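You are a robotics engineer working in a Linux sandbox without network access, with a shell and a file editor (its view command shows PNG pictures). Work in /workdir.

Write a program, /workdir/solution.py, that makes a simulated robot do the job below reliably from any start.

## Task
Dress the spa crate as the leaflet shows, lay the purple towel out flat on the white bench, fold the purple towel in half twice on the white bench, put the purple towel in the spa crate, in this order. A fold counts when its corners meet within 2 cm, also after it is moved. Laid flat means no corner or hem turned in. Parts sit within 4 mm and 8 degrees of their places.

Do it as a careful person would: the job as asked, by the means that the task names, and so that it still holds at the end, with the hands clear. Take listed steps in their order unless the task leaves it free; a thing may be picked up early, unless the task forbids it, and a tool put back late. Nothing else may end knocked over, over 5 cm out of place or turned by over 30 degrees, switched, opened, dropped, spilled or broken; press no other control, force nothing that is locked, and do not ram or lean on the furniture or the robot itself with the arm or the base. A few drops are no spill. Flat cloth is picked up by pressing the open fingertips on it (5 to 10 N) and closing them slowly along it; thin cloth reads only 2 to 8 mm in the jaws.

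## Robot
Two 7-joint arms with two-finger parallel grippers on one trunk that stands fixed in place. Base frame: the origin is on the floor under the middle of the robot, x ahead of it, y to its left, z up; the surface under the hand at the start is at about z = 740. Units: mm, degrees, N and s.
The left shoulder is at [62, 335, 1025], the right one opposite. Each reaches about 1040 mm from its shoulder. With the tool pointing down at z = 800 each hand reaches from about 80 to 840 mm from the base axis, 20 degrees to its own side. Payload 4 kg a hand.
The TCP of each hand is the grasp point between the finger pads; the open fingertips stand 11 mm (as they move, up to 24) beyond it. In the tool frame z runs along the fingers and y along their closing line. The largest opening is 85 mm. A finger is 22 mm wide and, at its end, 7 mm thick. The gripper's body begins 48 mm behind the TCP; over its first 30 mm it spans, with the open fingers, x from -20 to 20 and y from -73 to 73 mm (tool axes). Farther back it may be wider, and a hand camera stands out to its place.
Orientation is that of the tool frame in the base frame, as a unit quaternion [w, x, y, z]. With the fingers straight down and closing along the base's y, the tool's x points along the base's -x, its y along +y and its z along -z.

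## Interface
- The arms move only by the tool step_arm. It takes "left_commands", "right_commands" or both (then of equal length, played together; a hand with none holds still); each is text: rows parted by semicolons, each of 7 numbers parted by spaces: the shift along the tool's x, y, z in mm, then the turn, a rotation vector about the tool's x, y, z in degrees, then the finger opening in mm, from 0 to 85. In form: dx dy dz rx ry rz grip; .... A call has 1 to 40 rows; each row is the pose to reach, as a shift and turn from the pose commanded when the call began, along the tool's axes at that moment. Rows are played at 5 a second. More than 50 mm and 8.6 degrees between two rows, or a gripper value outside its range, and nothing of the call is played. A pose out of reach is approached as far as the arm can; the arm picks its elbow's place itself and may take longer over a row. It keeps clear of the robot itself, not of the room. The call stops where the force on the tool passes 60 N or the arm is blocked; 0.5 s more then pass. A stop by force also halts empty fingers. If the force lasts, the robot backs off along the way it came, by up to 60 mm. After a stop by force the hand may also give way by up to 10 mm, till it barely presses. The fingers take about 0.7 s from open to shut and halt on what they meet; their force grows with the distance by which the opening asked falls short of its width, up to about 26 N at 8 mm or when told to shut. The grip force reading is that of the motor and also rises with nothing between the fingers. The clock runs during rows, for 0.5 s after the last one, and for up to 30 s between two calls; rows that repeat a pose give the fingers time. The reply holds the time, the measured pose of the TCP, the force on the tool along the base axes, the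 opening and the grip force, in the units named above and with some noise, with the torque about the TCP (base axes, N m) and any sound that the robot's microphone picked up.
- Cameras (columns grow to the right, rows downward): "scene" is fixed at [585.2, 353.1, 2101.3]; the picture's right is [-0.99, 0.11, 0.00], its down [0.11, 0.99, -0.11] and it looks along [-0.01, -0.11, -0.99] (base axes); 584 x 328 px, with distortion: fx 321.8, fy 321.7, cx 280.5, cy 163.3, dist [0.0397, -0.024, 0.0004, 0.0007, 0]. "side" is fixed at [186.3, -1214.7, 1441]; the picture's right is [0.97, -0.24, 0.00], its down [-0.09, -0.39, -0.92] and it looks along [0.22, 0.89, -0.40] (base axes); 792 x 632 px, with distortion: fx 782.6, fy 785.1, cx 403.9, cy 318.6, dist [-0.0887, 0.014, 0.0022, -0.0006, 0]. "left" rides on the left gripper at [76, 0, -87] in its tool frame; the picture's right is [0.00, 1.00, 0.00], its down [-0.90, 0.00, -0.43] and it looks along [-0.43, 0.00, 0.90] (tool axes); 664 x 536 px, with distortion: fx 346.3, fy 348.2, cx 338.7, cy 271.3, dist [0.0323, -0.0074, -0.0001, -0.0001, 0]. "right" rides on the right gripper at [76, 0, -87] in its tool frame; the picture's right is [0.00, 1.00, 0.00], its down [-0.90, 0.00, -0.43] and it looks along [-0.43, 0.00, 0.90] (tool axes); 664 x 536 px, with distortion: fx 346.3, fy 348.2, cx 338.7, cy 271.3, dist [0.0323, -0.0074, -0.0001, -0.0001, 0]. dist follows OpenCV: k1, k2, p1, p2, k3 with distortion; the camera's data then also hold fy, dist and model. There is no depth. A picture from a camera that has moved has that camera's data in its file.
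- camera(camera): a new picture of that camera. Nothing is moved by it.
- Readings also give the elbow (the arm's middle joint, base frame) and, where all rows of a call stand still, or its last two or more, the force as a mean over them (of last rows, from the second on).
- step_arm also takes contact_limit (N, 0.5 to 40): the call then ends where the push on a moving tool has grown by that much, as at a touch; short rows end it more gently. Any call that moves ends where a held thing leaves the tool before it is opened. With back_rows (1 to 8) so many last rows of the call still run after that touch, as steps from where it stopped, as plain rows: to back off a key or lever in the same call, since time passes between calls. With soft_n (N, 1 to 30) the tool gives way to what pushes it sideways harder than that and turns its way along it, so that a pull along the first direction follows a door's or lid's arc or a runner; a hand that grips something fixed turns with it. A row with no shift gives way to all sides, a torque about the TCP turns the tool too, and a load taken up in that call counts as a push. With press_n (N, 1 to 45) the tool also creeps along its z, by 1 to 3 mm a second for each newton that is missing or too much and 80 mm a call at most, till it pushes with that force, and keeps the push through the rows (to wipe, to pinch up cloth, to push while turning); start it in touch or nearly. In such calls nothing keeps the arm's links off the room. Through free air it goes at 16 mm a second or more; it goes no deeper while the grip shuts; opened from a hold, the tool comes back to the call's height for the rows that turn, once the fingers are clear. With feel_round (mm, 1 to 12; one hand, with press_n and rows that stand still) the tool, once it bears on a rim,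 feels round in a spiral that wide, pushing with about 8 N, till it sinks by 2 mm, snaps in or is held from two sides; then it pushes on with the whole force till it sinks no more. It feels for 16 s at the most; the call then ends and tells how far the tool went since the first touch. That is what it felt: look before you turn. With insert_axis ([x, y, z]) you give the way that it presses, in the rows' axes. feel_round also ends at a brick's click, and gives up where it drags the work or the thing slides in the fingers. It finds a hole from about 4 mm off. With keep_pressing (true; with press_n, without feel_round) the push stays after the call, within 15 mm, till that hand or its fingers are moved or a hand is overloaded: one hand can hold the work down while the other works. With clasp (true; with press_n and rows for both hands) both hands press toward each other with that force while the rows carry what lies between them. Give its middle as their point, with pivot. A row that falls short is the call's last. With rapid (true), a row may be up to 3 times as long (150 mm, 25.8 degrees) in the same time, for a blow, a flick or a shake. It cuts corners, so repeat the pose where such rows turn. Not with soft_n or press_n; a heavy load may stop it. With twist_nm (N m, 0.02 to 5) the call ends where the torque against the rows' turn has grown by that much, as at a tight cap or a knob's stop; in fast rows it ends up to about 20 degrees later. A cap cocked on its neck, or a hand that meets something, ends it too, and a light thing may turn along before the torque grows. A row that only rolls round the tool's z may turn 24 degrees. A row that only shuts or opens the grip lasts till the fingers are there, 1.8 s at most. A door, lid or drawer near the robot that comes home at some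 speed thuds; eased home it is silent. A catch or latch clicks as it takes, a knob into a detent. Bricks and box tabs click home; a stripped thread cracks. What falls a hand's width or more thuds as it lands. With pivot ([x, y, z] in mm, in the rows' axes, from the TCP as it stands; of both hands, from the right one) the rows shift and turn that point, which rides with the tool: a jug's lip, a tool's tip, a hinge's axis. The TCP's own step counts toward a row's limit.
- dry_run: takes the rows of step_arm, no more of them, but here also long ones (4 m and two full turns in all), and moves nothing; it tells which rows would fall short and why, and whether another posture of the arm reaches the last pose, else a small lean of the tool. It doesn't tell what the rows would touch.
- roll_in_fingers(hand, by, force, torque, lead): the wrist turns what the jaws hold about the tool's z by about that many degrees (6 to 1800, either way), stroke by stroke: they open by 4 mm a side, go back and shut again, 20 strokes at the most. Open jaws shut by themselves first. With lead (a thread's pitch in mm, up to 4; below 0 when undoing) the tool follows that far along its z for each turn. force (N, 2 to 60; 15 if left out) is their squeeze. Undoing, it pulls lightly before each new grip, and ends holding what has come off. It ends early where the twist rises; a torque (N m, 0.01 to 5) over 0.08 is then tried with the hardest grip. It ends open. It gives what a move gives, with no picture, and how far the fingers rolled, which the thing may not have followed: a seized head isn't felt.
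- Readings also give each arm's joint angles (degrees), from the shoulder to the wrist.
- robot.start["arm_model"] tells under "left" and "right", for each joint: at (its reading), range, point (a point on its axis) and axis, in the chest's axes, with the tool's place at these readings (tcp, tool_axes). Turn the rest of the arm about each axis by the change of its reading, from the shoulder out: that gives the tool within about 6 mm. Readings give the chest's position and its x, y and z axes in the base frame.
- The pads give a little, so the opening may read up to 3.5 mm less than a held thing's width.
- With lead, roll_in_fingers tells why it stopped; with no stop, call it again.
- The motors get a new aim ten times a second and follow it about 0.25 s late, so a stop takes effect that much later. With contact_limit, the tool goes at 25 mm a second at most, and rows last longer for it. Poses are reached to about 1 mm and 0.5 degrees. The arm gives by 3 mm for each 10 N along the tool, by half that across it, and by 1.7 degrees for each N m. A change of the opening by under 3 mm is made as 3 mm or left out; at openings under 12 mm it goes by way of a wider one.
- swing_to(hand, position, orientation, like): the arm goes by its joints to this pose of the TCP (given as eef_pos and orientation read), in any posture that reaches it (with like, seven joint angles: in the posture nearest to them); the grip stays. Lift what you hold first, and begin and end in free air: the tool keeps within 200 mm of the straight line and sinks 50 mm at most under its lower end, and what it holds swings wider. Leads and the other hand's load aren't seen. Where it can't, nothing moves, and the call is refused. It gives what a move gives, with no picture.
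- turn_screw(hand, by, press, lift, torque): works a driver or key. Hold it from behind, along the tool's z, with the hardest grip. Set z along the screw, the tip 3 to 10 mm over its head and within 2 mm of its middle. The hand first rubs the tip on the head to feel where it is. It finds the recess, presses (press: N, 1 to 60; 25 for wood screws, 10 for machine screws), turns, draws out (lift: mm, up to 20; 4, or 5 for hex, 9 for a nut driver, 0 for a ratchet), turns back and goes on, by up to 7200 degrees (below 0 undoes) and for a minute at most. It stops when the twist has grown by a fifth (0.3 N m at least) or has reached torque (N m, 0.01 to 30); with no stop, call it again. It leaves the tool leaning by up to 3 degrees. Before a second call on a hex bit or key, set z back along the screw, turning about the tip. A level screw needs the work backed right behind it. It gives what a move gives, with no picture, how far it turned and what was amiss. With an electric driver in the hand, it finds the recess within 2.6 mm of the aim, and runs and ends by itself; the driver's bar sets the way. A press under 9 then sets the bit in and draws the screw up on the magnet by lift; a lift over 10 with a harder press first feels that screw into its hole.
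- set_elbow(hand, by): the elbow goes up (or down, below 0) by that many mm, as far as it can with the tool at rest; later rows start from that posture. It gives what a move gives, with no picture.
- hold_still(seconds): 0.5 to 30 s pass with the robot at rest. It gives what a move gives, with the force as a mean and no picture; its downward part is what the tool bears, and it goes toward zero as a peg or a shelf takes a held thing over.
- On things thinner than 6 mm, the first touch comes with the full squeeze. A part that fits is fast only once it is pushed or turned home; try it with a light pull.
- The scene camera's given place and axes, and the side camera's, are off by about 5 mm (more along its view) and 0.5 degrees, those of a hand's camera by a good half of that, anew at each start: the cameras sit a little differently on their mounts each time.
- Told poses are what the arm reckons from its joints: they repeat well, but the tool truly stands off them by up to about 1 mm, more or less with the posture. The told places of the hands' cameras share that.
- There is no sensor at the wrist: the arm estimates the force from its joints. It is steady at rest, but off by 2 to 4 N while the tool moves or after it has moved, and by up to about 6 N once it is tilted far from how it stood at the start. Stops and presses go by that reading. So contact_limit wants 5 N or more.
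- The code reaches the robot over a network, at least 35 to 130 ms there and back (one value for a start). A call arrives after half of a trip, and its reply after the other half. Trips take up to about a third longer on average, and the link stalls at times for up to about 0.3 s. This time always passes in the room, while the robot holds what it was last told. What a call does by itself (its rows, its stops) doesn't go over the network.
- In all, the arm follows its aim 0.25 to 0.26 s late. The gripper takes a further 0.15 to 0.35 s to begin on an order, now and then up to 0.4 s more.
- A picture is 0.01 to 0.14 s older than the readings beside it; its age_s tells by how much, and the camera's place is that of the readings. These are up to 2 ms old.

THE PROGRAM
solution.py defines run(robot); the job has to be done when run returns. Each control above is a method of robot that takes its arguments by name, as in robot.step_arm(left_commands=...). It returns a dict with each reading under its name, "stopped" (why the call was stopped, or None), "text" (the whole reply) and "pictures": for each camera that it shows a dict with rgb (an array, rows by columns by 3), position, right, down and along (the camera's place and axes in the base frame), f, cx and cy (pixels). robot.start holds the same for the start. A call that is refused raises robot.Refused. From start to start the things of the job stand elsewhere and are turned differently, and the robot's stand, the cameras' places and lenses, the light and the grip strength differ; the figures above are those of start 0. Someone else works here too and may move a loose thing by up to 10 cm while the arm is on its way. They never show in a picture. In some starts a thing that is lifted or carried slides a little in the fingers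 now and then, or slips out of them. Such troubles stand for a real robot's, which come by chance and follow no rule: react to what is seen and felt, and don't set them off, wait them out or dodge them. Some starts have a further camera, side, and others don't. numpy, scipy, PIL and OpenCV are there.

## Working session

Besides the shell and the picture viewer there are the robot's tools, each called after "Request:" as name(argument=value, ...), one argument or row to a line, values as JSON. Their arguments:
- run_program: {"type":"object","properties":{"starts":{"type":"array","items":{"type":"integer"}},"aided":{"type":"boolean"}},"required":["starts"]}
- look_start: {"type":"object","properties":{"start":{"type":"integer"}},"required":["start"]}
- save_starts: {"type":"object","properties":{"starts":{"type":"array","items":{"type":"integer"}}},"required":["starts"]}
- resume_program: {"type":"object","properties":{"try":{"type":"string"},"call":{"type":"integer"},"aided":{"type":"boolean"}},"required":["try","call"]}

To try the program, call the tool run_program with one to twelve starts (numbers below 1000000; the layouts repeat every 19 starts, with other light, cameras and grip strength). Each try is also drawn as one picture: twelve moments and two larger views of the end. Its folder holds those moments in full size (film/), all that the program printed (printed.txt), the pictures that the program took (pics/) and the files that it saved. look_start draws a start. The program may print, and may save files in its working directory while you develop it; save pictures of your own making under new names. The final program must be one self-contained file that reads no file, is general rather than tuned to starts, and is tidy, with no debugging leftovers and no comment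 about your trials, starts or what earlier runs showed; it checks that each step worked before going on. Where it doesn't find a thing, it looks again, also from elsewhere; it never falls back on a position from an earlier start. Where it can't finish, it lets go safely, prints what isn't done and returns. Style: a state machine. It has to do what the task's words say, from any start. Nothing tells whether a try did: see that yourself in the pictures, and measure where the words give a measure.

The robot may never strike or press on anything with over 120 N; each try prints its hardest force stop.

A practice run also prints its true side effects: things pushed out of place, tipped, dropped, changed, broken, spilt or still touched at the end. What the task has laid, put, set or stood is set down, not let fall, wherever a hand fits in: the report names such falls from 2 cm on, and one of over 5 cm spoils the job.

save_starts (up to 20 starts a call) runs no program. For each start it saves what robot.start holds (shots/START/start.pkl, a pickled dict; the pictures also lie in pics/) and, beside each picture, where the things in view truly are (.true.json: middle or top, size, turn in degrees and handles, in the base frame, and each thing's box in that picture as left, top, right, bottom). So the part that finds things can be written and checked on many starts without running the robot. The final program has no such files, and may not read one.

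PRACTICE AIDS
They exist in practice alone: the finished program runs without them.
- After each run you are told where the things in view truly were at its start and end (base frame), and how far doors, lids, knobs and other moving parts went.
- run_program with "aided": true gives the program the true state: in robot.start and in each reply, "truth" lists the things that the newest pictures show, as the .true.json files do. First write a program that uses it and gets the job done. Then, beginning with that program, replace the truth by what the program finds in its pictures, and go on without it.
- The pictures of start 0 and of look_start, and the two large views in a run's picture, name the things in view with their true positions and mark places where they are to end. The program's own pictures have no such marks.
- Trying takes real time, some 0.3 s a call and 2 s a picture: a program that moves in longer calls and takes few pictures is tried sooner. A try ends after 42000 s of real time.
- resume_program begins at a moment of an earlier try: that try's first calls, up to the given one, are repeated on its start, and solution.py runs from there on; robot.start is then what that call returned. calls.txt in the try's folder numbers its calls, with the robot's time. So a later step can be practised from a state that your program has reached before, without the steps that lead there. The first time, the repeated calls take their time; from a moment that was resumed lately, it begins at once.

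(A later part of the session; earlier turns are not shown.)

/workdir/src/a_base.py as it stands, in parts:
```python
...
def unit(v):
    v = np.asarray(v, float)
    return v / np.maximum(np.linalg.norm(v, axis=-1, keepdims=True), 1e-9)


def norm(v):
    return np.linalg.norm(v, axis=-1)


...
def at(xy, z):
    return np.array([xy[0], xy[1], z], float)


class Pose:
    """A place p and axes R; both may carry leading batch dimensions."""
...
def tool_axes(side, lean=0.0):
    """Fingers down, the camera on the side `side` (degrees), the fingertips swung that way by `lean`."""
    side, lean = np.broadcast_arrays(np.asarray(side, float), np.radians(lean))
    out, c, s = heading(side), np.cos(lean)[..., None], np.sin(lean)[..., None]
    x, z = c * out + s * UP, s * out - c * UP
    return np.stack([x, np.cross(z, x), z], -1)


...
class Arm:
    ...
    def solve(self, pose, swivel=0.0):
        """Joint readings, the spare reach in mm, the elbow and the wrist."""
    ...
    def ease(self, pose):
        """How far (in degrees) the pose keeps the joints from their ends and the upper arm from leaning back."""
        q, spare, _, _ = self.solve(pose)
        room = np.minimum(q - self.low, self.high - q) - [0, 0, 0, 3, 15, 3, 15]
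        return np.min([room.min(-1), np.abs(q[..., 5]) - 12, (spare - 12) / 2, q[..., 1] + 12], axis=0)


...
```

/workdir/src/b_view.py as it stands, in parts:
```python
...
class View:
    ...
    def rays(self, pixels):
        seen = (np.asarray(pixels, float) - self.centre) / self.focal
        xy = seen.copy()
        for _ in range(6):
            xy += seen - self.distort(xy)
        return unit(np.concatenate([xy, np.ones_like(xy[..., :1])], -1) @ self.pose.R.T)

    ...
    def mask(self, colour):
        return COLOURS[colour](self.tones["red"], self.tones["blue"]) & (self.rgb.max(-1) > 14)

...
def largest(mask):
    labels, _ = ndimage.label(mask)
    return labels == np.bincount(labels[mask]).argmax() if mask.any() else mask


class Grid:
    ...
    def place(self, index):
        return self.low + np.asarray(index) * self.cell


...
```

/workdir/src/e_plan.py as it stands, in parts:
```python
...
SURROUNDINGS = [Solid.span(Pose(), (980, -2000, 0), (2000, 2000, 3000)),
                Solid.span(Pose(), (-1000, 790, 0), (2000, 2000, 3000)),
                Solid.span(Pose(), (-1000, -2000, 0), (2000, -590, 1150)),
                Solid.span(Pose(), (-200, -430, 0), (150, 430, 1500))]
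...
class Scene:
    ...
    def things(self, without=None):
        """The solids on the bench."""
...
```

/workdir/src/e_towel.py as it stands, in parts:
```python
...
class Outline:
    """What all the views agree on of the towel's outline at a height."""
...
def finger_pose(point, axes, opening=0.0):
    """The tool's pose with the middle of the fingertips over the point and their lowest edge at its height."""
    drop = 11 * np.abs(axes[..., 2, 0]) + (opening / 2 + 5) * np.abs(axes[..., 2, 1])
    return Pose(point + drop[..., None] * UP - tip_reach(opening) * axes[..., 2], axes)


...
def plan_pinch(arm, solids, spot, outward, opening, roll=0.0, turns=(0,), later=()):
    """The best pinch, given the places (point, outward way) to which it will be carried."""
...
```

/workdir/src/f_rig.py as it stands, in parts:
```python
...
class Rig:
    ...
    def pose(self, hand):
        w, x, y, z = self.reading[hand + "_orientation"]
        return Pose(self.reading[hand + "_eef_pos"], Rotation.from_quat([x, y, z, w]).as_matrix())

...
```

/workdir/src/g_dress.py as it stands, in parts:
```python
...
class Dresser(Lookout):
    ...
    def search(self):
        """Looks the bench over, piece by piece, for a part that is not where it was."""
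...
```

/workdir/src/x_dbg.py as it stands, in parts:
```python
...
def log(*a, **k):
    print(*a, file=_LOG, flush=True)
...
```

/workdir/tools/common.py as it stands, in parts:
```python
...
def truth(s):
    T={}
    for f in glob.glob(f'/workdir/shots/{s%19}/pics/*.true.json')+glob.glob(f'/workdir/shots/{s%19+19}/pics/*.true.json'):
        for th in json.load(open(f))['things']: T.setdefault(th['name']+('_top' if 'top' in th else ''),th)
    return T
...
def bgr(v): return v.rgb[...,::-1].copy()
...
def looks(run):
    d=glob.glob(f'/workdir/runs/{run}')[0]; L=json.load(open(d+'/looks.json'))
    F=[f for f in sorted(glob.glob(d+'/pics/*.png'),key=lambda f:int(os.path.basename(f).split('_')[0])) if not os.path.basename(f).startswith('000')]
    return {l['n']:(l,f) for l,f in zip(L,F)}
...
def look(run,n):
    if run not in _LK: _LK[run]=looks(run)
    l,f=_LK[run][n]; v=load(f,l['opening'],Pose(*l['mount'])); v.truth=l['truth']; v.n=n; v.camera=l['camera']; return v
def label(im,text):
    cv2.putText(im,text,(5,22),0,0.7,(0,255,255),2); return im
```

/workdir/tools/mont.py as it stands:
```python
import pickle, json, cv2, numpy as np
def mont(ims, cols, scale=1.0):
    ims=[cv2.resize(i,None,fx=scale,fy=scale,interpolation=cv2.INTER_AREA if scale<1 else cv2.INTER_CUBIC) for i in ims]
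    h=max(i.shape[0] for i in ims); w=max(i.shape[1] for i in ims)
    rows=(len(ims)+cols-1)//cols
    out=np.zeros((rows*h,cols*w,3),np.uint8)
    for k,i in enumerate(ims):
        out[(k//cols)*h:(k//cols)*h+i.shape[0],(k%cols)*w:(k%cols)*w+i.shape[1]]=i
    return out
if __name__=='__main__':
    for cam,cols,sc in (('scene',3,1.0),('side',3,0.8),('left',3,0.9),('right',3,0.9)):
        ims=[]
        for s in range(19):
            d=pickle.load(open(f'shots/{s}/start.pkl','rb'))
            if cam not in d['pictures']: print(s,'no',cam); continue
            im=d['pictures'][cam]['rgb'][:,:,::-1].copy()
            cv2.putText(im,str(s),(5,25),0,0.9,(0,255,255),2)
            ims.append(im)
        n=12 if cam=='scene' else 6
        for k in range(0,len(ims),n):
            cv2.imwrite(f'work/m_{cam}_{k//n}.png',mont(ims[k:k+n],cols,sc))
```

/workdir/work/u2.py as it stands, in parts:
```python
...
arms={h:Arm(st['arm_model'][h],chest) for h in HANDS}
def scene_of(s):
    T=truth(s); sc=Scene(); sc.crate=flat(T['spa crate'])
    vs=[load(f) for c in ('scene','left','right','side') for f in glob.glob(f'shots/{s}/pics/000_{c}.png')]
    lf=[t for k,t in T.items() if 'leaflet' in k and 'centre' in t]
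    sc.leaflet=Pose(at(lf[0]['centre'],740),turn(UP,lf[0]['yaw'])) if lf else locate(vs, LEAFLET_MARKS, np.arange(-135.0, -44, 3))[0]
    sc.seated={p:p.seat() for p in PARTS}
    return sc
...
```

Request:
run_program(
  starts=[0,1,2,3,4,5,6,7,8,9,10,11],
  aided=true,
)

```text
start 0: the program ran to its end; ended at 23 s after 18 calls; force stops 0; side effects: guest towel is still touched; picture: runs/014_start0/film.png
truly, at the start (base frame, mm): spa crate middle [465.0, 143.0, 758.0], turned 110.0 degrees; citrus lotion bottle middle [389.0, -158.0, 795.0], turned -134.0 degrees; bath salts jar middle [537.0, -316.0, 774.0], turned -156.0 degrees; guest soap middle [604.0, -182.0, 782.0], turned -92.0 degrees; red votive candle middle [814.0, -5.0, 765.0], turned 92.0 degrees; yellow clip bow middle [713.0, -162.0, 761.0], turned 162.0 degrees; purple towel middle [573.0, 425.0, 761.0], its own corners [[469.0, 380.0, 745.0], [573.0, 347.0, 745.0], [685.0, 324.0, 746.0], [488.0, 408.0, 794.0]], 28% lying open; white bench top [588.0, 190.0, 740.0], turned -90.0 degrees; spa crate top [455.0, 171.0, 745.0], turned 110.0 degrees; spa crate leaflet middle [875.0, 261.0, 873.0], turned -84.0 degrees
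truly, at the end (base frame, mm): spa crate middle [465.0, 143.0, 758.0], turned 110.0 degrees; citrus lotion bottle middle [389.0, -158.0, 795.0], turned -134.0 degrees; bath salts jar middle [537.0, -316.0, 774.0], turned -156.0 degrees; guest soap middle [604.0, -182.0, 782.0], turned -92.0 degrees; red votive candle middle [814.0, -5.0, 765.0], turned 92.0 degrees; yellow clip bow middle [713.0, -162.0, 761.0], turned 162.0 degrees; purple towel middle [572.0, 424.0, 762.0], its own corners [[469.0, 380.0, 745.0], [573.0, 347.0, 745.0], [687.0, 335.0, 780.0], [488.0, 407.0, 795.0]], 27% lying open; white bench top [588.0, 190.0, 740.0], turned -90.0 degrees; spa crate top [455.0, 171.0, 745.0], turned 110.0 degrees; spa crate leaflet middle [875.0, 261.0, 873.0], turned -84.0 degrees; tulle frill middle [339.0, -638.0, 971.0]; fern gift bag back handle middle [317.0, -650.0, 1009.0], turned -90.0 degrees; fern gift bag front handle middle [271.0, -655.0, 1003.0], turned -88.0 degrees; bottle cap middle [294.0, -616.0, 914.0], turned -83.0 degrees; tulle frill middle [337.0, -670.0, 975.0]; fern gift bow middle [253.0, -659.0, 986.0], turned -88.0 degrees

start 1: the program ran to its end; ended at 24 s after 18 calls; force stops 0; side effects: guest towel is still touched; picture: runs/014_start1/film.png
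truly, at the start (base frame, mm): spa crate middle [498.0, 94.0, 758.0], turned 95.0 degrees; citrus lotion bottle middle [818.0, -87.0, 795.0], turned 10.0 degrees; bath salts jar middle [661.0, -314.0, 774.0], turned -65.0 degrees; guest soap middle [423.0, -134.0, 779.0], turned 36.0 degrees; red votive candle middle [723.0, -12.0, 765.0], turned 146.0 degrees; yellow clip bow middle [450.0, -218.0, 761.0], turned -7.0 degrees; purple towel middle [600.0, 444.0, 760.0], its own corners [[485.0, 409.0, 745.0], [581.0, 363.0, 746.0], [748.0, 367.0, 748.0], [516.0, 456.0, 783.0]], 28% lying open; white bench top [588.0, 190.0, 740.0], turned -90.0 degrees; spa crate top [496.0, 124.0, 745.0], turned 95.0 degrees; tulle frill middle [339.0, -638.0, 971.0]; tulle frill middle [337.0, -670.0, 975.0]; lilac gift bag back handle middle [545.0, -727.0, 1002.0], turned -91.0 degrees; lilac gift bag front handle middle [510.0, -736.0, 997.0], turned -89.0 degrees; fern gift bag back handle middle [317.0, -650.0, 1009.0], turned -90.0 degrees; peony gift bag back handle middle [472.0, -755.0, 1022.0], turned -92.0 degrees; bottle cap middle [442.0, -730.0, 914.0], turned -80.0 degrees
truly, at the end (base frame, mm): spa crate middle [498.0, 94.0, 758.0], turned 95.0 degrees; citrus lotion bottle middle [818.0, -87.0, 795.0], turned 10.0 degrees; bath salts jar middle [661.0, -314.0, 774.0], turned -65.0 degrees; guest soap middle [423.0, -134.0, 779.0], turned 36.0 degrees; red votive candle middle [723.0, -12.0, 765.0], turned 146.0 degrees; yellow clip bow middle [450.0, -218.0, 761.0], turned -7.0 degrees; purple towel middle [602.0, 444.0, 762.0], its own corners [[485.0, 409.0, 745.0], [581.0, 363.0, 746.0], [726.0, 365.0, 768.0], [517.0, 454.0, 783.0]], 28% lying open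; white bench top [588.0, 190.0, 740.0], turned -90.0 degrees; spa crate top [496.0, 124.0, 745.0], turned 95.0 degrees; spa crate leaflet middle [881.0, 249.0, 873.0], turned -89.0 degrees; tulle frill middle [339.0, -638.0, 971.0]; fern gift bag back handle middle [317.0, -650.0, 1009.0], turned -90.0 degrees; fern gift bag front handle middle [271.0, -655.0, 1003.0], turned -88.0 degrees; bottle cap middle [294.0, -616.0, 914.0], turned -83.0 degrees; tulle frill middle [337.0, -670.0, 975.0]; fern gift bow middle [253.0, -659.0, 986.0], turned -88.0 degrees

start 2: the program ran to its end; ended at 29 s after 19 calls; force stops 0; side effects: none; picture: runs/014_start2/film.png
truly, at the start (base frame, mm): spa crate middle [526.0, 110.0, 758.0], turned -108.0 degrees; citrus lotion bottle middle [685.0, -315.0, 795.0], turned 58.0 degrees; bath salts jar middle [511.0, -144.0, 782.0], turned -65.0 degrees; guest soap middle [517.0, -242.0, 782.0], turned -43.0 degrees; red votive candle middle [696.0, -249.0, 765.0], turned -167.0 degrees; yellow clip bow middle [385.0, -219.0, 757.0], turned 78.0 degrees; purple towel middle [615.0, 377.0, 761.0], its own corners [[516.0, 322.0, 746.0], [622.0, 302.0, 744.0], [748.0, 299.0, 747.0], [550.0, 383.0, 792.0]], 28% lying open; white bench top [588.0, 190.0, 740.0], turned -90.0 degrees; spa crate top [517.0, 81.0, 745.0], turned -108.0 degrees; spa goods board middle [522.0, -184.0, 753.0], turned -89.0 degrees; spa crate leaflet middle [852.0, 277.0, 873.0], turned -89.0 degrees
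truly, at the end (base frame, mm): spa crate middle [526.0, 110.0, 758.0], turned -108.0 degrees; citrus lotion bottle middle [685.0, -315.0, 795.0], turned 58.0 degrees; bath salts jar middle [511.0, -144.0, 782.0], turned -65.0 degrees; guest soap middle [517.0, -242.0, 782.0], turned -43.0 degrees; red votive candle middle [696.0, -249.0, 765.0], turned -167.0 degrees; yellow clip bow middle [385.0, -219.0, 757.0], turned 78.0 degrees; purple towel middle [615.0, 377.0, 761.0], its own corners [[516.0, 322.0, 746.0], [622.0, 302.0, 744.0], [745.0, 302.0, 744.0], [550.0, 383.0, 792.0]], 28% lying open; white bench top [588.0, 190.0, 740.0], turned -90.0 degrees; spa crate top [517.0, 81.0, 745.0], turned -108.0 degrees; spa crate leaflet middle [852.0, 277.0, 873.0], turned -89.0 degrees; tulle frill middle [339.0, -638.0, 971.0]; fern gift bag back handle middle [317.0, -650.0, 1009.0], turned -90.0 degrees; fern gift bag front handle middle [271.0, -655.0, 1003.0], turned -88.0 degrees; bottle cap middle [294.0, -616.0, 914.0], turned -83.0 degrees; tulle frill middle [337.0, -670.0, 975.0]; fern gift bow middle [253.0, -659.0, 986.0], turned -88.0 degrees

start 3: the program ran to its end; ended at 24 s after 19 calls; force stops 0; side effects: none; picture: runs/014_start3/film.png
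truly, at the start (base frame, mm): spa crate middle [651.0, 79.0, 758.0], turned 90.0 degrees; citrus lotion bottle middle [755.0, -160.0, 795.0], turned 143.0 degrees; bath salts jar middle [494.0, -299.0, 763.0], turned 7.0 degrees; guest soap middle [390.0, 45.0, 774.0], turned -88.0 degrees; red votive candle middle [713.0, -283.0, 765.0], turned 96.0 degrees; yellow clip bow middle [446.0, -121.0, 761.0], turned -153.0 degrees; purple towel middle [633.0, 405.0, 759.0], its own corners [[519.0, 386.0, 745.0], [604.0, 336.0, 744.0], [734.0, 266.0, 743.0], [549.0, 428.0, 800.0]], 29% lying open; white bench top [588.0, 190.0, 740.0], turned -90.0 degrees; spa crate top [651.0, 109.0, 745.0], turned 90.0 degrees; spa goods board middle [492.0, -172.0, 753.0], turned -80.0 degrees
truly, at the end (base frame, mm): spa crate middle [651.0, 79.0, 758.0], turned 90.0 degrees; citrus lotion bottle middle [755.0, -160.0, 795.0], turned 143.0 degrees; bath salts jar middle [494.0, -299.0, 763.0], turned 7.0 degrees; guest soap middle [390.0, 45.0, 774.0], turned -88.0 degrees; red votive candle middle [713.0, -283.0, 765.0], turned 96.0 degrees; yellow clip bow middle [446.0, -121.0, 761.0], turned -153.0 degrees; purple towel middle [633.0, 405.0, 759.0], its own corners [[519.0, 386.0, 745.0], [604.0, 336.0, 744.0], [729.0, 269.0, 743.0], [549.0, 429.0, 800.0]], 29% lying open; white bench top [588.0, 190.0, 740.0], turned -90.0 degrees; spa crate top [651.0, 109.0, 745.0], turned 90.0 degrees; spa crate leaflet middle [902.0, 210.0, 873.0], turned -90.0 degrees; tulle frill middle [339.0, -638.0, 971.0]; fern gift bag back handle middle [317.0, -650.0, 1009.0], turned -90.0 degrees; fern gift bag front handle middle [271.0, -655.0, 1003.0], turned -88.0 degrees; bottle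 cap middle [294.0, -616.0, 914.0], turned -83.0 degrees; tulle frill middle [338.0, -669.0, 975.0]; fern gift bow middle [253.0, -659.0, 986.0], turned -88.0 degrees

start 4: the program ran to its end; ended at 31 s after 19 calls; force stops 0; side effects: guest towel is still touched; picture: runs/014_start4/film.png
truly, at the start (base frame, mm): spa crate middle [501.0, 67.0, 758.0], turned -89.0 degrees; citrus lotion bottle middle [596.0, -131.0, 803.0], turned 123.0 degrees; bath salts jar middle [412.0, -246.0, 774.0], turned 99.0 degrees; guest soap middle [803.0, -233.0, 774.0], turned -106.0 degrees; red votive candle middle [790.0, -160.0, 760.0], turned 89.0 degrees; yellow clip bow middle [766.0, -312.0, 753.0], turned 151.0 degrees; purple towel middle [608.0, 366.0, 762.0], its own corners [[510.0, 312.0, 746.0], [622.0, 290.0, 743.0], [737.0, 286.0, 746.0], [544.0, 382.0, 783.0]], 27% lying open; white bench top [588.0, 190.0, 740.0], turned -90.0 degrees; spa crate top [501.0, 37.0, 745.0], turned -89.0 degrees; tulle frill middle [339.0, -638.0, 971.0]; lilac gift bag back handle middle [545.0, -727.0, 1002.0], turned -91.0 degrees; fern gift bag back handle middle [317.0, -650.0, 1009.0], turned -90.0 degrees; tulle frill middle [337.0, -670.0, 975.0]; lilac gift bag front handle middle [510.0, -736.0, 997.0], turned -89.0 degrees; peony gift bag back handle middle [472.0, -755.0, 1022.0], turned -92.0 degrees; lilac gift bow middle [492.0, -754.0, 1000.0], turned -89.0 degrees
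truly, at the end (base frame, mm): spa crate middle [501.0, 67.0, 758.0], turned -89.0 degrees; citrus lotion bottle middle [596.0, -131.0, 803.0], turned 123.0 degrees; bath salts jar middle [412.0, -246.0, 774.0], turned 99.0 degrees; guest soap middle [803.0, -233.0, 774.0], turned -106.0 degrees; red votive candle middle [790.0, -160.0, 760.0], turned 89.0 degrees; yellow clip bow middle [766.0, -312.0, 753.0], turned 151.0 degrees; purple towel middle [608.0, 365.0, 763.0], its own corners [[510.0, 312.0, 746.0], [622.0, 290.0, 743.0], [736.0, 300.0, 782.0], [544.0, 382.0, 783.0]], 26% lying open; white bench top [588.0, 190.0, 740.0], turned -90.0 degrees; spa crate top [501.0, 37.0, 745.0], turned -89.0 degrees; spa crate leaflet middle [869.0, 223.0, 873.0], turned -97.0 degrees; tulle frill middle [339.0, -638.0, 971.0]; fern gift bag back handle middle [317.0, -650.0, 1009.0], turned -90.0 degrees; fern gift bag front handle middle [271.0, -655.0, 1003.0], turned -88.0 degrees; bottle cap middle [294.0, -616.0, 914.0], turned -83.0 degrees; tulle frill middle [337.0, -670.0, 975.0]; fern gift bow middle [253.0, -659.0, 986.0], turned -88.0 degrees

start 5: the program ran to its end; ended at 24 s after 19 calls; force stops 0; side effects: guest towel is still touched; picture: runs/014_start5/film.png
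truly, at the start (base frame, mm): spa crate middle [538.0, 99.0, 758.0], turned -170.0 degrees; citrus lotion bottle middle [817.0, -119.0, 795.0], turned -86.0 degrees; bath salts jar middle [507.0, -303.0, 774.0], turned -117.0 degrees; guest soap middle [748.0, -211.0, 753.0], turned 119.0 degrees; red votive candle middle [599.0, -242.0, 773.0], turned 50.0 degrees; yellow clip bow middle [410.0, -170.0, 753.0], turned -28.0 degrees; purple towel middle [524.0, 422.0, 761.0], its own corners [[434.0, 364.0, 745.0], [543.0, 347.0, 746.0], [653.0, 344.0, 746.0], [454.0, 388.0, 809.0]], 27% lying open; white bench top [588.0, 190.0, 740.0], turned -90.0 degrees; spa crate top [508.0, 94.0, 745.0], turned -170.0 degrees; spa goods board middle [574.0, -174.0, 753.0], turned -90.0 degrees; spa crate leaflet middle [842.0, 230.0, 873.0], turned -88.0 degrees
truly, at the end (base frame, mm): spa crate middle [538.0, 99.0, 758.0], turned -170.0 degrees; citrus lotion bottle middle [817.0, -119.0, 795.0], turned -86.0 degrees; bath salts jar middle [507.0, -303.0, 774.0], turned -117.0 degrees; guest soap middle [748.0, -211.0, 753.0], turned 119.0 degrees; red votive candle middle [599.0, -242.0, 773.0], turned 50.0 degrees; yellow clip bow middle [410.0, -170.0, 753.0], turned -28.0 degrees; purple towel middle [531.0, 419.0, 764.0], its own corners [[434.0, 364.0, 745.0], [542.0, 347.0, 743.0], [637.0, 347.0, 776.0], [457.0, 375.0, 799.0]], 26% lying open; white bench top [588.0, 190.0, 740.0], turned -90.0 degrees; spa crate top [508.0, 94.0, 745.0], turned -170.0 degrees; spa crate leaflet middle [842.0, 230.0, 873.0], turned -88.0 degrees; tulle frill middle [339.0, -638.0, 971.0]; fern gift bag back handle middle [317.0, -650.0, 1009.0], turned -90.0 degrees; fern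 gift bag front handle middle [271.0, -655.0, 1003.0], turned -88.0 degrees; bottle cap middle [294.0, -616.0, 914.0], turned -83.0 degrees; tulle frill middle [338.0, -669.0, 975.0]; fern gift bow middle [253.0, -659.0, 986.0], turned -88.0 degrees

start 6: the program ran to its end; ended at 22 s after 18 calls; force stops 0; side effects: guest towel is still touched; picture: runs/014_start6/film.png
truly, at the start (base frame, mm): spa crate middle [567.0, 72.0, 758.0], turned 86.0 degrees; citrus lotion bottle middle [577.0, -231.0, 803.0], turned 145.0 degrees; bath salts jar middle [707.0, -215.0, 782.0], turned -74.0 degrees; guest soap middle [717.0, -339.0, 774.0], turned 52.0 degrees; red votive candle middle [496.0, -279.0, 765.0], turned -77.0 degrees; yellow clip bow middle [828.0, -115.0, 753.0], turned 54.0 degrees; purple towel middle [601.0, 453.0, 761.0], its own corners [[499.0, 402.0, 745.0], [607.0, 373.0, 747.0], [726.0, 360.0, 747.0], [523.0, 429.0, 789.0]], 28% lying open; white bench top [588.0, 190.0, 740.0], turned -90.0 degrees; spa crate top [570.0, 102.0, 745.0], turned 86.0 degrees; tulle frill middle [339.0, -638.0, 971.0]; tulle frill middle [338.0, -669.0, 975.0]; fern gift bag back handle middle [317.0, -650.0, 1009.0], turned -90.0 degrees; lilac gift bag back handle middle [545.0, -727.0, 1002.0], turned -91.0 degrees; peony gift bag back handle middle [472.0, -755.0, 1022.0], turned -92.0 degrees; lilac gift bag front handle middle [510.0, -736.0, 997.0], turned -89.0 degrees; lilac gift bow middle [492.0, -754.0, 1000.0], turned -89.0 degrees
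truly, at the end (base frame, mm): spa crate middle [567.0, 72.0, 758.0], turned 86.0 degrees; citrus lotion bottle middle [577.0, -231.0, 803.0], turned 145.0 degrees; bath salts jar middle [707.0, -215.0, 782.0], turned -74.0 degrees; guest soap middle [717.0, -339.0, 774.0], turned 52.0 degrees; red votive candle middle [496.0, -279.0, 765.0], turned -77.0 degrees; yellow clip bow middle [828.0, -115.0, 753.0], turned 54.0 degrees; purple towel middle [601.0, 450.0, 763.0], its own corners [[499.0, 402.0, 745.0], [607.0, 373.0, 747.0], [724.0, 366.0, 776.0], [523.0, 430.0, 790.0]], 27% lying open; white bench top [588.0, 190.0, 740.0], turned -90.0 degrees; spa crate top [570.0, 102.0, 745.0], turned 86.0 degrees; spa crate leaflet middle [890.0, 211.0, 873.0], turned -88.0 degrees; tulle frill middle [339.0, -638.0, 971.0]; fern gift bag back handle middle [317.0, -650.0, 1009.0], turned -90.0 degrees; fern gift bag front handle middle [271.0, -655.0, 1003.0], turned -88.0 degrees; bottle cap middle [294.0, -616.0, 914.0], turned -83.0 degrees; tulle frill middle [338.0, -669.0, 975.0]; fern gift bow middle [253.0, -659.0, 986.0], turned -88.0 degrees

start 7: the program ran to its end; ended at 24 s after 19 calls; force stops 0; side effects: guest towel is still touched; picture: runs/014_start7/film.png
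truly, at the start (base frame, mm): spa crate middle [532.0, 115.0, 758.0], turned 174.0 degrees; citrus lotion bottle middle [837.0, -261.0, 795.0], turned 25.0 degrees; bath salts jar middle [485.0, -171.0, 782.0], turned 45.0 degrees; guest soap middle [596.0, -172.0, 782.0], turned 60.0 degrees; red votive candle middle [521.0, -319.0, 760.0], turned 6.0 degrees; yellow clip bow middle [399.0, -246.0, 757.0], turned -130.0 degrees; purple towel middle [641.0, 438.0, 761.0], its own corners [[529.0, 401.0, 746.0], [618.0, 362.0, 745.0], [731.0, 318.0, 744.0], [563.0, 440.0, 800.0]], 27% lying open; white bench top [588.0, 190.0, 740.0], turned -90.0 degrees; spa crate top [501.0, 119.0, 745.0], turned 174.0 degrees; spa goods board middle [541.0, -202.0, 753.0], turned -84.0 degrees; spa crate leaflet middle [872.0, 327.0, 873.0], turned -95.0 degrees
truly, at the end (base frame, mm): spa crate middle [532.0, 115.0, 758.0], turned 174.0 degrees; citrus lotion bottle middle [837.0, -261.0, 795.0], turned 25.0 degrees; bath salts jar middle [485.0, -171.0, 782.0], turned 45.0 degrees; guest soap middle [596.0, -172.0, 782.0], turned 60.0 degrees; red votive candle middle [521.0, -319.0, 760.0], turned 6.0 degrees; yellow clip bow middle [399.0, -246.0, 757.0], turned -130.0 degrees; purple towel middle [643.0, 435.0, 762.0], its own corners [[529.0, 401.0, 746.0], [618.0, 362.0, 745.0], [722.0, 319.0, 790.0], [562.0, 439.0, 798.0]], 28% lying open; white bench top [588.0, 190.0, 740.0], turned -90.0 degrees; spa crate top [501.0, 119.0, 745.0], turned 174.0 degrees; spa crate leaflet middle [872.0, 327.0, 873.0], turned -95.0 degrees; tulle frill middle [339.0, -638.0, 971.0]; fern gift bag back handle middle [317.0, -650.0, 1009.0], turned -90.0 degrees; fern gift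 bag front handle middle [271.0, -655.0, 1003.0], turned -88.0 degrees; bottle cap middle [294.0, -616.0, 914.0], turned -83.0 degrees; tulle frill middle [338.0, -669.0, 975.0]; fern gift bow middle [253.0, -659.0, 986.0], turned -88.0 degrees

start 8: the program ran to its end; ended at 21 s after 18 calls; force stops 0; side effects: guest towel is still touched; picture: runs/014_start8/film.png
truly, at the start (base frame, mm): spa crate middle [499.0, 97.0, 758.0], turned -168.0 degrees; citrus lotion bottle middle [772.0, -220.0, 795.0], turned -117.0 degrees; bath salts jar middle [371.0, -160.0, 774.0], turned -128.0 degrees; guest soap middle [643.0, -95.0, 774.0], turned -12.0 degrees; red votive candle middle [587.0, -321.0, 760.0], turned -7.0 degrees; yellow clip bow middle [669.0, -173.0, 761.0], turned 85.0 degrees; purple towel middle [621.0, 445.0, 760.0], its own corners [[511.0, 452.0, 743.0], [581.0, 376.0, 747.0], [682.0, 303.0, 743.0], [550.0, 483.0, 803.0]], 26% lying open; white bench top [588.0, 190.0, 740.0], turned -90.0 degrees; spa crate top [469.0, 91.0, 745.0], turned -168.0 degrees; tulle frill middle [339.0, -638.0, 971.0]; lilac gift bag back handle middle [545.0, -727.0, 1002.0], turned -91.0 degrees; lilac gift bag front handle middle [510.0, -736.0, 997.0], turned -89.0 degrees; tulle frill middle [337.0, -670.0, 975.0]; fern gift bag back handle middle [317.0, -650.0, 1009.0], turned -90.0 degrees; peony gift bag back handle middle [472.0, -755.0, 1022.0], turned -92.0 degrees; lilac gift bow middle [492.0, -754.0, 1000.0], turned -89.0 degrees
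truly, at the end (base frame, mm): spa crate middle [499.0, 97.0, 758.0], turned -168.0 degrees; citrus lotion bottle middle [772.0, -220.0, 795.0], turned -117.0 degrees; bath salts jar middle [371.0, -160.0, 774.0], turned -128.0 degrees; guest soap middle [643.0, -95.0, 774.0], turned -12.0 degrees; red votive candle middle [587.0, -321.0, 760.0], turned -7.0 degrees; yellow clip bow middle [669.0, -173.0, 761.0], turned 85.0 degrees; purple towel middle [621.0, 445.0, 763.0], its own corners [[511.0, 452.0, 743.0], [581.0, 376.0, 747.0], [698.0, 329.0, 764.0], [550.0, 483.0, 803.0]], 25% lying open; white bench top [588.0, 190.0, 740.0], turned -90.0 degrees; spa crate top [469.0, 91.0, 745.0], turned -168.0 degrees; spa crate leaflet middle [852.0, 106.0, 873.0], turned -93.0 degrees; tulle frill middle [339.0, -638.0, 971.0]; fern gift bag back handle middle [317.0, -650.0, 1009.0], turned -90.0 degrees; fern gift bag front handle middle [271.0, -655.0, 1003.0], turned -88.0 degrees; tulle frill middle [337.0, -670.0, 975.0]; fern gift bow middle [253.0, -659.0, 986.0], turned -88.0 degrees; lilac gift bag back handle middle [545.0, -727.0, 1002.0], turned -91.0 degrees

start 9: the program ran to its end; ended at 24 s after 19 calls; force stops 0; side effects: guest towel is still touched; picture: runs/014_start9/film.png
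truly, at the start (base frame, mm): spa crate middle [583.0, 104.0, 758.0], turned -162.0 degrees; citrus lotion bottle middle [582.0, -335.0, 795.0], turned 45.0 degrees; bath salts jar middle [307.0, -133.0, 774.0], turned 136.0 degrees; guest soap middle [487.0, -143.0, 782.0], turned 59.0 degrees; red votive candle middle [796.0, -135.0, 765.0], turned 148.0 degrees; yellow clip bow middle [658.0, -160.0, 761.0], turned -77.0 degrees; purple towel middle [612.0, 439.0, 762.0], its own corners [[518.0, 379.0, 745.0], [625.0, 362.0, 745.0], [746.0, 364.0, 743.0], [544.0, 397.0, 800.0]], 26% lying open; white bench top [588.0, 190.0, 740.0], turned -90.0 degrees; spa crate top [554.0, 95.0, 745.0], turned -162.0 degrees; spa goods board middle [588.0, -163.0, 753.0], turned -91.0 degrees
truly, at the end (base frame, mm): spa crate middle [583.0, 104.0, 758.0], turned -162.0 degrees; citrus lotion bottle middle [582.0, -335.0, 795.0], turned 45.0 degrees; bath salts jar middle [307.0, -133.0, 774.0], turned 136.0 degrees; guest soap middle [487.0, -143.0, 782.0], turned 59.0 degrees; red votive candle middle [796.0, -135.0, 765.0], turned 148.0 degrees; yellow clip bow middle [658.0, -160.0, 761.0], turned -77.0 degrees; purple towel middle [614.0, 436.0, 763.0], its own corners [[518.0, 379.0, 745.0], [625.0, 362.0, 744.0], [733.0, 376.0, 803.0], [544.0, 397.0, 800.0]], 26% lying open; white bench top [588.0, 190.0, 740.0], turned -90.0 degrees; spa crate top [554.0, 95.0, 745.0], turned -162.0 degrees; spa crate leaflet middle [899.0, 171.0, 873.0], turned -90.0 degrees; tulle frill middle [339.0, -638.0, 971.0]; fern gift bag back handle middle [317.0, -650.0, 1009.0], turned -90.0 degrees; fern gift bag front handle middle [271.0, -655.0, 1003.0], turned -88.0 degrees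; tulle frill middle [337.0, -670.0, 975.0]; lilac gift bag back handle middle [545.0, -727.0, 1002.0], turned -91.0 degrees; peony gift bag back handle middle [472.0, -755.0, 1022.0], turned -92.0 degrees

start 10: the program ran to its end; ended at 21 s after 18 calls; force stops 0; side effects: guest towel is still touched; picture: runs/014_start10/film.png
truly, at the start (base frame, mm): spa crate middle [634.0, 65.0, 758.0], turned 102.0 degrees; citrus lotion bottle middle [414.0, -167.0, 795.0], turned 102.0 degrees; bath salts jar middle [584.0, -155.0, 782.0], turned -16.0 degrees; guest soap middle [489.0, -275.0, 774.0], turned 145.0 degrees; red votive candle middle [805.0, -183.0, 765.0], turned 175.0 degrees; yellow clip bow middle [671.0, -267.0, 758.0], turned 91.0 degrees; purple towel middle [620.0, 432.0, 762.0], its own corners [[528.0, 359.0, 746.0], [640.0, 362.0, 745.0], [761.0, 372.0, 746.0], [538.0, 406.0, 779.0]], 28% lying open; white bench top [588.0, 190.0, 740.0], turned -90.0 degrees; spa crate top [627.0, 95.0, 745.0], turned 102.0 degrees; tulle frill middle [339.0, -638.0, 971.0]; tulle frill middle [338.0, -669.0, 975.0]; lilac gift bag front handle middle [510.0, -736.0, 997.0], turned -89.0 degrees; lilac gift bag back handle middle [545.0, -727.0, 1002.0], turned -91.0 degrees; fern gift bag back handle middle [317.0, -650.0, 1009.0], turned -90.0 degrees; peony gift bag back handle middle [472.0, -755.0, 1022.0], turned -92.0 degrees; lilac gift bow middle [492.0, -754.0, 1000.0], turned -89.0 degrees
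truly, at the end (base frame, mm): spa crate middle [634.0, 65.0, 758.0], turned 102.0 degrees; citrus lotion bottle middle [414.0, -167.0, 795.0], turned 102.0 degrees; bath salts jar middle [584.0, -155.0, 782.0], turned -16.0 degrees; guest soap middle [489.0, -275.0, 774.0], turned 145.0 degrees; red votive candle middle [805.0, -183.0, 765.0], turned 175.0 degrees; yellow clip bow middle [671.0, -267.0, 758.0], turned 91.0 degrees; purple towel middle [619.0, 433.0, 763.0], its own corners [[528.0, 359.0, 746.0], [640.0, 362.0, 745.0], [756.0, 407.0, 778.0], [538.0, 406.0, 779.0]], 26% lying open; white bench top [588.0, 190.0, 740.0], turned -90.0 degrees; spa crate top [627.0, 95.0, 745.0], turned 102.0 degrees; spa crate leaflet middle [902.0, 210.0, 873.0], turned -90.0 degrees; tulle frill middle [339.0, -638.0, 971.0]; fern gift bag back handle middle [317.0, -650.0, 1009.0], turned -90.0 degrees; fern gift bag front handle middle [271.0, -655.0, 1003.0], turned -88.0 degrees; bottle cap middle [294.0, -616.0, 914.0], turned -83.0 degrees; tulle frill middle [338.0, -669.0, 975.0]; fern gift bow middle [253.0, -659.0, 986.0], turned -88.0 degrees

start 11: the program ran to its end; ended at 23 s after 19 calls; force stops 0; side effects: guest towel is still touched; picture: runs/014_start11/film.png
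truly, at the start (base frame, mm): spa crate middle [596.0, 105.0, 758.0], turned -180.0 degrees; citrus lotion bottle middle [809.0, -254.0, 795.0], turned -109.0 degrees; bath salts jar middle [656.0, -223.0, 782.0], turned -93.0 degrees; guest soap middle [506.0, -350.0, 774.0], turned 148.0 degrees; red votive candle middle [557.0, -243.0, 773.0], turned -154.0 degrees; yellow clip bow middle [588.0, -139.0, 761.0], turned -178.0 degrees; purple towel middle [640.0, 449.0, 762.0], its own corners [[521.0, 425.0, 746.0], [608.0, 371.0, 747.0], [755.0, 327.0, 747.0], [558.0, 469.0, 798.0]], 26% lying open; white bench top [588.0, 190.0, 740.0], turned -90.0 degrees; spa crate top [566.0, 105.0, 745.0], turned -180.0 degrees; spa goods board middle [578.0, -179.0, 753.0], turned -93.0 degrees; spa crate leaflet middle [876.0, 78.0, 873.0], turned -97.0 degrees
truly, at the end (base frame, mm): spa crate middle [596.0, 105.0, 758.0], turned -180.0 degrees; citrus lotion bottle middle [809.0, -254.0, 795.0], turned -109.0 degrees; bath salts jar middle [656.0, -223.0, 782.0], turned -93.0 degrees; guest soap middle [506.0, -350.0, 774.0], turned 148.0 degrees; red votive candle middle [557.0, -243.0, 773.0], turned -154.0 degrees; yellow clip bow middle [588.0, -139.0, 761.0], turned -178.0 degrees; purple towel middle [640.0, 450.0, 764.0], its own corners [[521.0, 425.0, 746.0], [608.0, 371.0, 747.0], [716.0, 339.0, 762.0], [558.0, 469.0, 798.0]], 25% lying open; white bench top [588.0, 190.0, 740.0], turned -90.0 degrees; spa crate top [566.0, 105.0, 745.0], turned -180.0 degrees; tulle frill middle [339.0, -638.0, 971.0]; spa crate leaflet middle [876.0, 78.0, 873.0], turned -97.0 degrees; fern gift bag back handle middle [317.0, -650.0, 1009.0], turned -90.0 degrees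; fern gift bag front handle middle [271.0, -655.0, 1003.0], turned -88.0 degrees; tulle frill middle [338.0, -669.0, 975.0]; fern gift bow middle [253.0, -659.0, 986.0], turned -88.0 degrees; lilac gift bag back handle middle [545.0, -727.0, 1002.0], turned -91.0 degrees
```

```bash
cd /workdir; for s in 0 1 2 3 4 5 6 7 8 9 10 11; do echo "== $s $(grep -v '#' runs/014_start$s/log.txt | sed -E 's/ +/ /g' | awk 'NR==1{print} NR>1&&!/up/{printf "%s>%s ", sprintf("%.0f",$1),$2} /up/{print}' | tr '\n' ' ')"; done
cat > work/v1.py <<'EOF'
exec(open('/workdir/tools/common.py').read())
ims=[]
for s in map(int,sys.argv[1:]):
    run='014_start%d'%s; ns=sorted(looks(run))[-6:]
    for n in ns:
        v=look(run,n); im=bgr(v)[215:400,220:460].copy(); im=np.clip(im*1.5,0,255).astype(np.uint8); ims.append(label(im,'%d'%s))
cv2.imwrite('work/a.png',mont(ims,6,1))
EOF
python3 work/v1.py 0 2 3 4 6 8
```

```text
== 0 V 33 42 0 0.5 lean 0 angle 86 F [-2. -1.1 4.9] dz 2.9 33>33.1 23>23.5 14>13.7 0>4.3  up 4.3 [19.5 1.2 0.3] [8, 10, 12, 14, 16, 18] 
== 1 V 33 42 0 0.5 lean 0 angle 34 F [-3.6 1.2 7.6] dz 3.5 33>31.2 23>22.1 14>14.1 0>9.9  up 9.6 [ 8.5 -9.3 10.5] [8, 10, 12, 14, 16, 18] 
== 2 V 21 38 1 0.5 lean 0 angle 81 F [-1.4 -0.3 7.4] dz 3.3 30>31.0 22>22.0 14>13.7 0>0.7  up 0.4 [18.9 21.1 35.9] [9, 11, 13, 15, 17, 19] 
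== 3 V 21 38 1 0.5 lean 0 angle 81 F [-1.6 0. 6.1] dz 3.7 30>30.1 22>22.4 14>13.1 0>0.0  up 0.0 [-18.1 20.9 36.2] [9, 11, 13, 15, 17, 19] 
== 4 V 45 56 0 0.5 lean 0 angle 86 F [0.6 1.8 2.1] dz 1.1 42>42.2 28>27.7 14>13.2 0>4.0  up 4.0 [19.4 4.4 -1.3] [9, 11, 13, 15, 17, 19] 
== 5 V 45 56 0 0.5 lean 0 angle 83 F [-1.5 0.3 9.4] dz 5.5 42>41.6 28>27.6 14>16.0 0>10.8  up 7.1 [-17.8 3.8 3.2] [9, 11, 13, 15, 17, 19] 
== 6 V 30 50 0 -2 lean 0 angle 80 F [-1.7 -0.6 6.5] dz 2.5 38>38.3 26>26.1 14>12.9 0>4.0  up 4.0 [19.7 1.2 -0.7] [8, 10, 12, 14, 16, 18] 
== 7 V 30 50 0 -2 lean 0 angle 78 F [-3. 1.7 10.6] dz 3.9 38>38.9 26>27.2 14>14.4 0>3.2  up 2.9 [-20.3 -0.6 -13. ] [9, 11, 13, 15, 17, 19] 
== 8 V 52 40 0 0.5 lean 0 angle 75 F [-2.4 1.1 7.1] dz 3.4 31>30.4 23>21.6 14>13.2 0>4.4  up 4.4 [19.9 6.3 16.2] [8, 10, 12, 14, 16, 18] 
== 9 V 52 40 0 0.5 lean 0 angle 34 F [ 0.7 0.8 12.5] dz 7.4 31>31.6 23>22.0 14>13.2 0>4.0  up 4.0 [ -9.6 28.2 -23.1] [9, 11, 13, 15, 17, 19] 
== 10 V 36 44 1 -1 lean 0 angle 89 F [-2.1 -1.5 8.2] dz 3.4 34>33.2 24>23.2 14>13.6 0>5.9  up 4.3 [19.9 1.6 1.2] [8, 10, 12, 14, 16, 18] 
== 11 V 36 44 1 -1 lean 0 angle 60 F [-2.5 0.7 7.7] dz 3.3 34>31.9 24>22.0 14>12.3 0>6.1  up 4.8 [-15.4 6.7 15.6] [9, 11, 13, 15, 17, 19] 
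```

View /workdir/work/a.png

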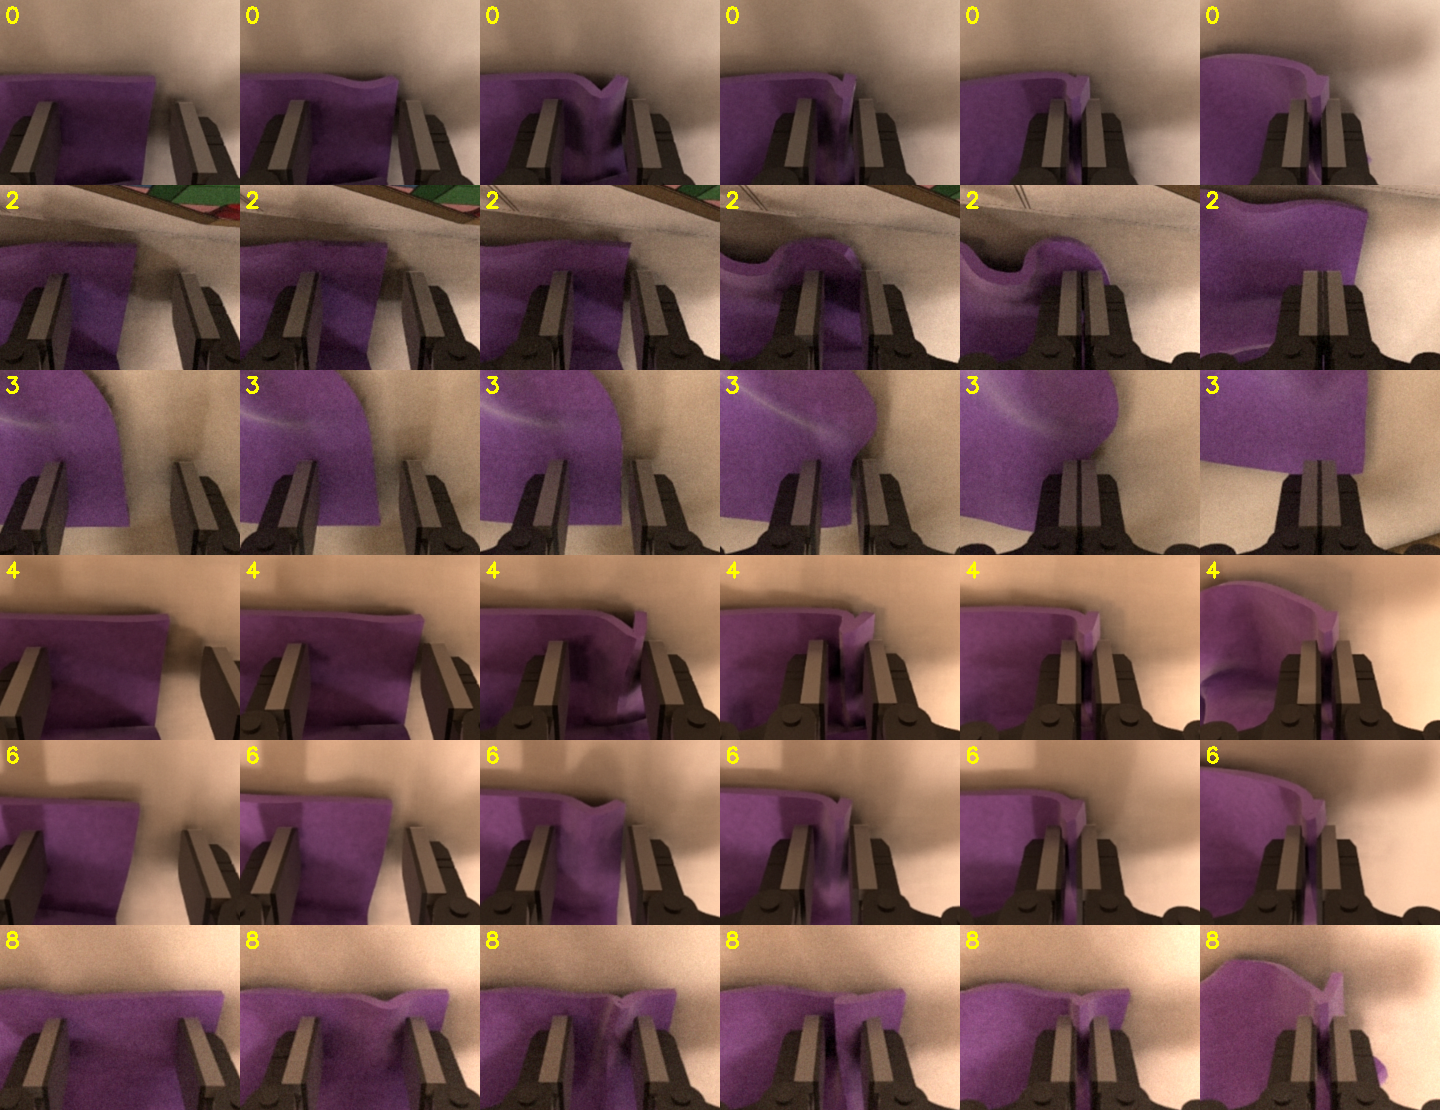

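```bash
cd /workdir; cat > work/v2.py <<'EOF'
exec(open('/workdir/work/u2.py').read().split("if __name__")[0])
import re
for s in (0,1,3,4,8,11):
    run='013_start%d'%s; txt=open('runs/%s/log.txt'%run).read()
    n=int(re.search(r'see #(\d+)',txt).group(1)); ns=[k for k in sorted(looks(run)) if 25<k<=n][-3:]
    vs=[look(run,k) for k in ns]; o=Outline(vs); k=np.array(vs[-1].truth['purple towel']['own_corners'])
    sc=scene_of(s); sol=[*SURROUNDINGS,*sc.things()]
    print(s,ns,[ '%d,%d a%.0f b%.0f r%.0f m%.0f %s'%(*t.place[:2],t.angle,t.blunt,norm(t.place-o.middle),plan_pinch(arms['left'],sol,t.place+36*t.inward,-t.inward,48,turns=(0,25,-25)).merit,'C%d'%norm((k-t.place)[:,:2]).argmin() if norm((k-t.place)[:,:2]).min()<15 else '') for t in o.tips])
    # catch triangulation
    for m in re.finditer(r'lowest #(\d+) \[(.*?)\] true \[(.*?)\]',txt):
        n=int(m.group(1)); L=looks(run); ns=[k for k in sorted(L) if n-5<k<=n]
        if len(ns)<3: continue
        vs=[look(run,k) for k in ns]; true=np.array(m.group(3).split(),float); est=np.array([560,420,880.])
        for it in range(3):
            A=np.zeros((3,3)); b=np.zeros(3)
            for v in vs:
                px=np.argwhere(largest(ndimage.binary_opening(v.mask('purple'),iterations=1)))[:,::-1]; r=v.rays(px); f=unit(at(est-v.pose.p,0))
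                pts=v.pose.p+r*((est-v.pose.p)@f/(r@f))[:,None]; z=pts[:,2]; d=unit(pts[z<z.min()+4].mean(0)-v.pose.p)
                P=np.eye(3)-np.outer(d,d); A+=P; b+=P@v.pose.p
            est=np.linalg.solve(A,b)
        print('    tri',n,est-true,true)
L=arms['left']
for x in (480,520,560):
    print(x,[max((round(float(L.ease(finger_pose(np.array([x,y,1375.]),tool_axes(10,l))))),l) for l in (35,42,50,60)) for y in (350,385,415)])
R=arms['right']
for x in (540,570,600):
    print(x,[[round(float(R.ease(Pose((x,y,900),tool_axes(b,74))))) for b in (80,86)] for y in (390,420,450)])
EOF
python3 work/v2.py
```

```text
0 [27, 29] ['460,428 a98 b5 r125 m-2 ', '477,374 a125 b0 r114 m-2 C0', '510,351 a127 b0 r97 m-10 ', '685,325 a94 b0 r135 m-1 C2', '704,401 a131 b1 r121 m-2 ', '653,485 a112 b1 r99 m-1 ', '511,520 a93 b2 r127 m-0 ']
1 [27, 29] ['489,406 a106 b0 r118 m-2 C0', '521,381 a136 b1 r100 m-0 ', '600,359 a55 b19 r83 m-0 ', '748,369 a37 b20 r164 m-2 C2', '695,470 a130 b1 r99 m-1 ', '577,566 a85 b3 r127 m-0 ', '507,507 a122 b3 r114 m-0 ']
    tri 44 [-2.27  4.05  5.63] [606. 378. 910.]
    tri 85 [ -2.2  -13.77  12.33] [547. 483. 843.]
    tri 114 [  5.03 -33.77  19.93] [604. 453. 878.]
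3 [28, 31] ['551,357 a142 b0 r99 m-1 ', '614,323 a131 b1 r78 m-0 ', '733,267 a83 b2 r157 m-8 C2', '726,433 a133 b1 r92 m-1 ', '619,528 a88 b2 r135 m-0 ', '520,416 a119 b5 r124 m-1 ']
    tri 46 [0.22 2.49 2.32] [601. 451. 864.]
    tri 98 [-5.43 13.01  0.28] [622. 431. 866.]
4 [28, 30] ['497,338 a108 b4 r127 m-2 ', '557,286 a125 b2 r98 m-0 ', '739,291 a87 b1 r136 m-3 C2', '741,378 a114 b3 r121 m-1 ', '679,446 a95 b3 r104 m-1 ', '530,447 a89 b3 r126 m-1 ']
    tri 45 [-1.23 -3.77  5.96] [510. 454. 906.]
    tri 97 [  4.25 -11.65  12.  ] [558. 477. 862.]
8 [27, 29] ['534,406 a130 b0 r100 m-1 ', '602,367 a56 b19 r74 m-0 ', '627,381 a100 b1 r54 m-0 ', '679,302 a75 b3 r142 m-0 C2', '629,563 a85 b3 r129 m-1 ', '502,454 a68 b4 r129 m-1 C0']
11 [28, 31] ['521,424 a87 b2 r125 m-2 C0', '552,396 a142 b0 r103 m-1 ', '629,356 a60 b15 r87 m-0 ', '755,323 a54 b13 r161 m-2 C2', '736,467 a125 b1 r95 m-1 ', '629,571 a82 b3 r131 m-0 ']
    tri 46 [0.21 1.76 3.17] [597. 465. 859.]
480 [(12, 35), (12, 35), (12, 35)]
520 [(16, 35), (17, 35), (17, 35)]
560 [(16, 42), (16, 42), (16, 42)]
540 [[19, 27], [23, 30], [22, 27]]
570 [[25, 33], [25, 28], [22, 17]]
600 [[28, 26], [25, 16], [16, 6]]
```

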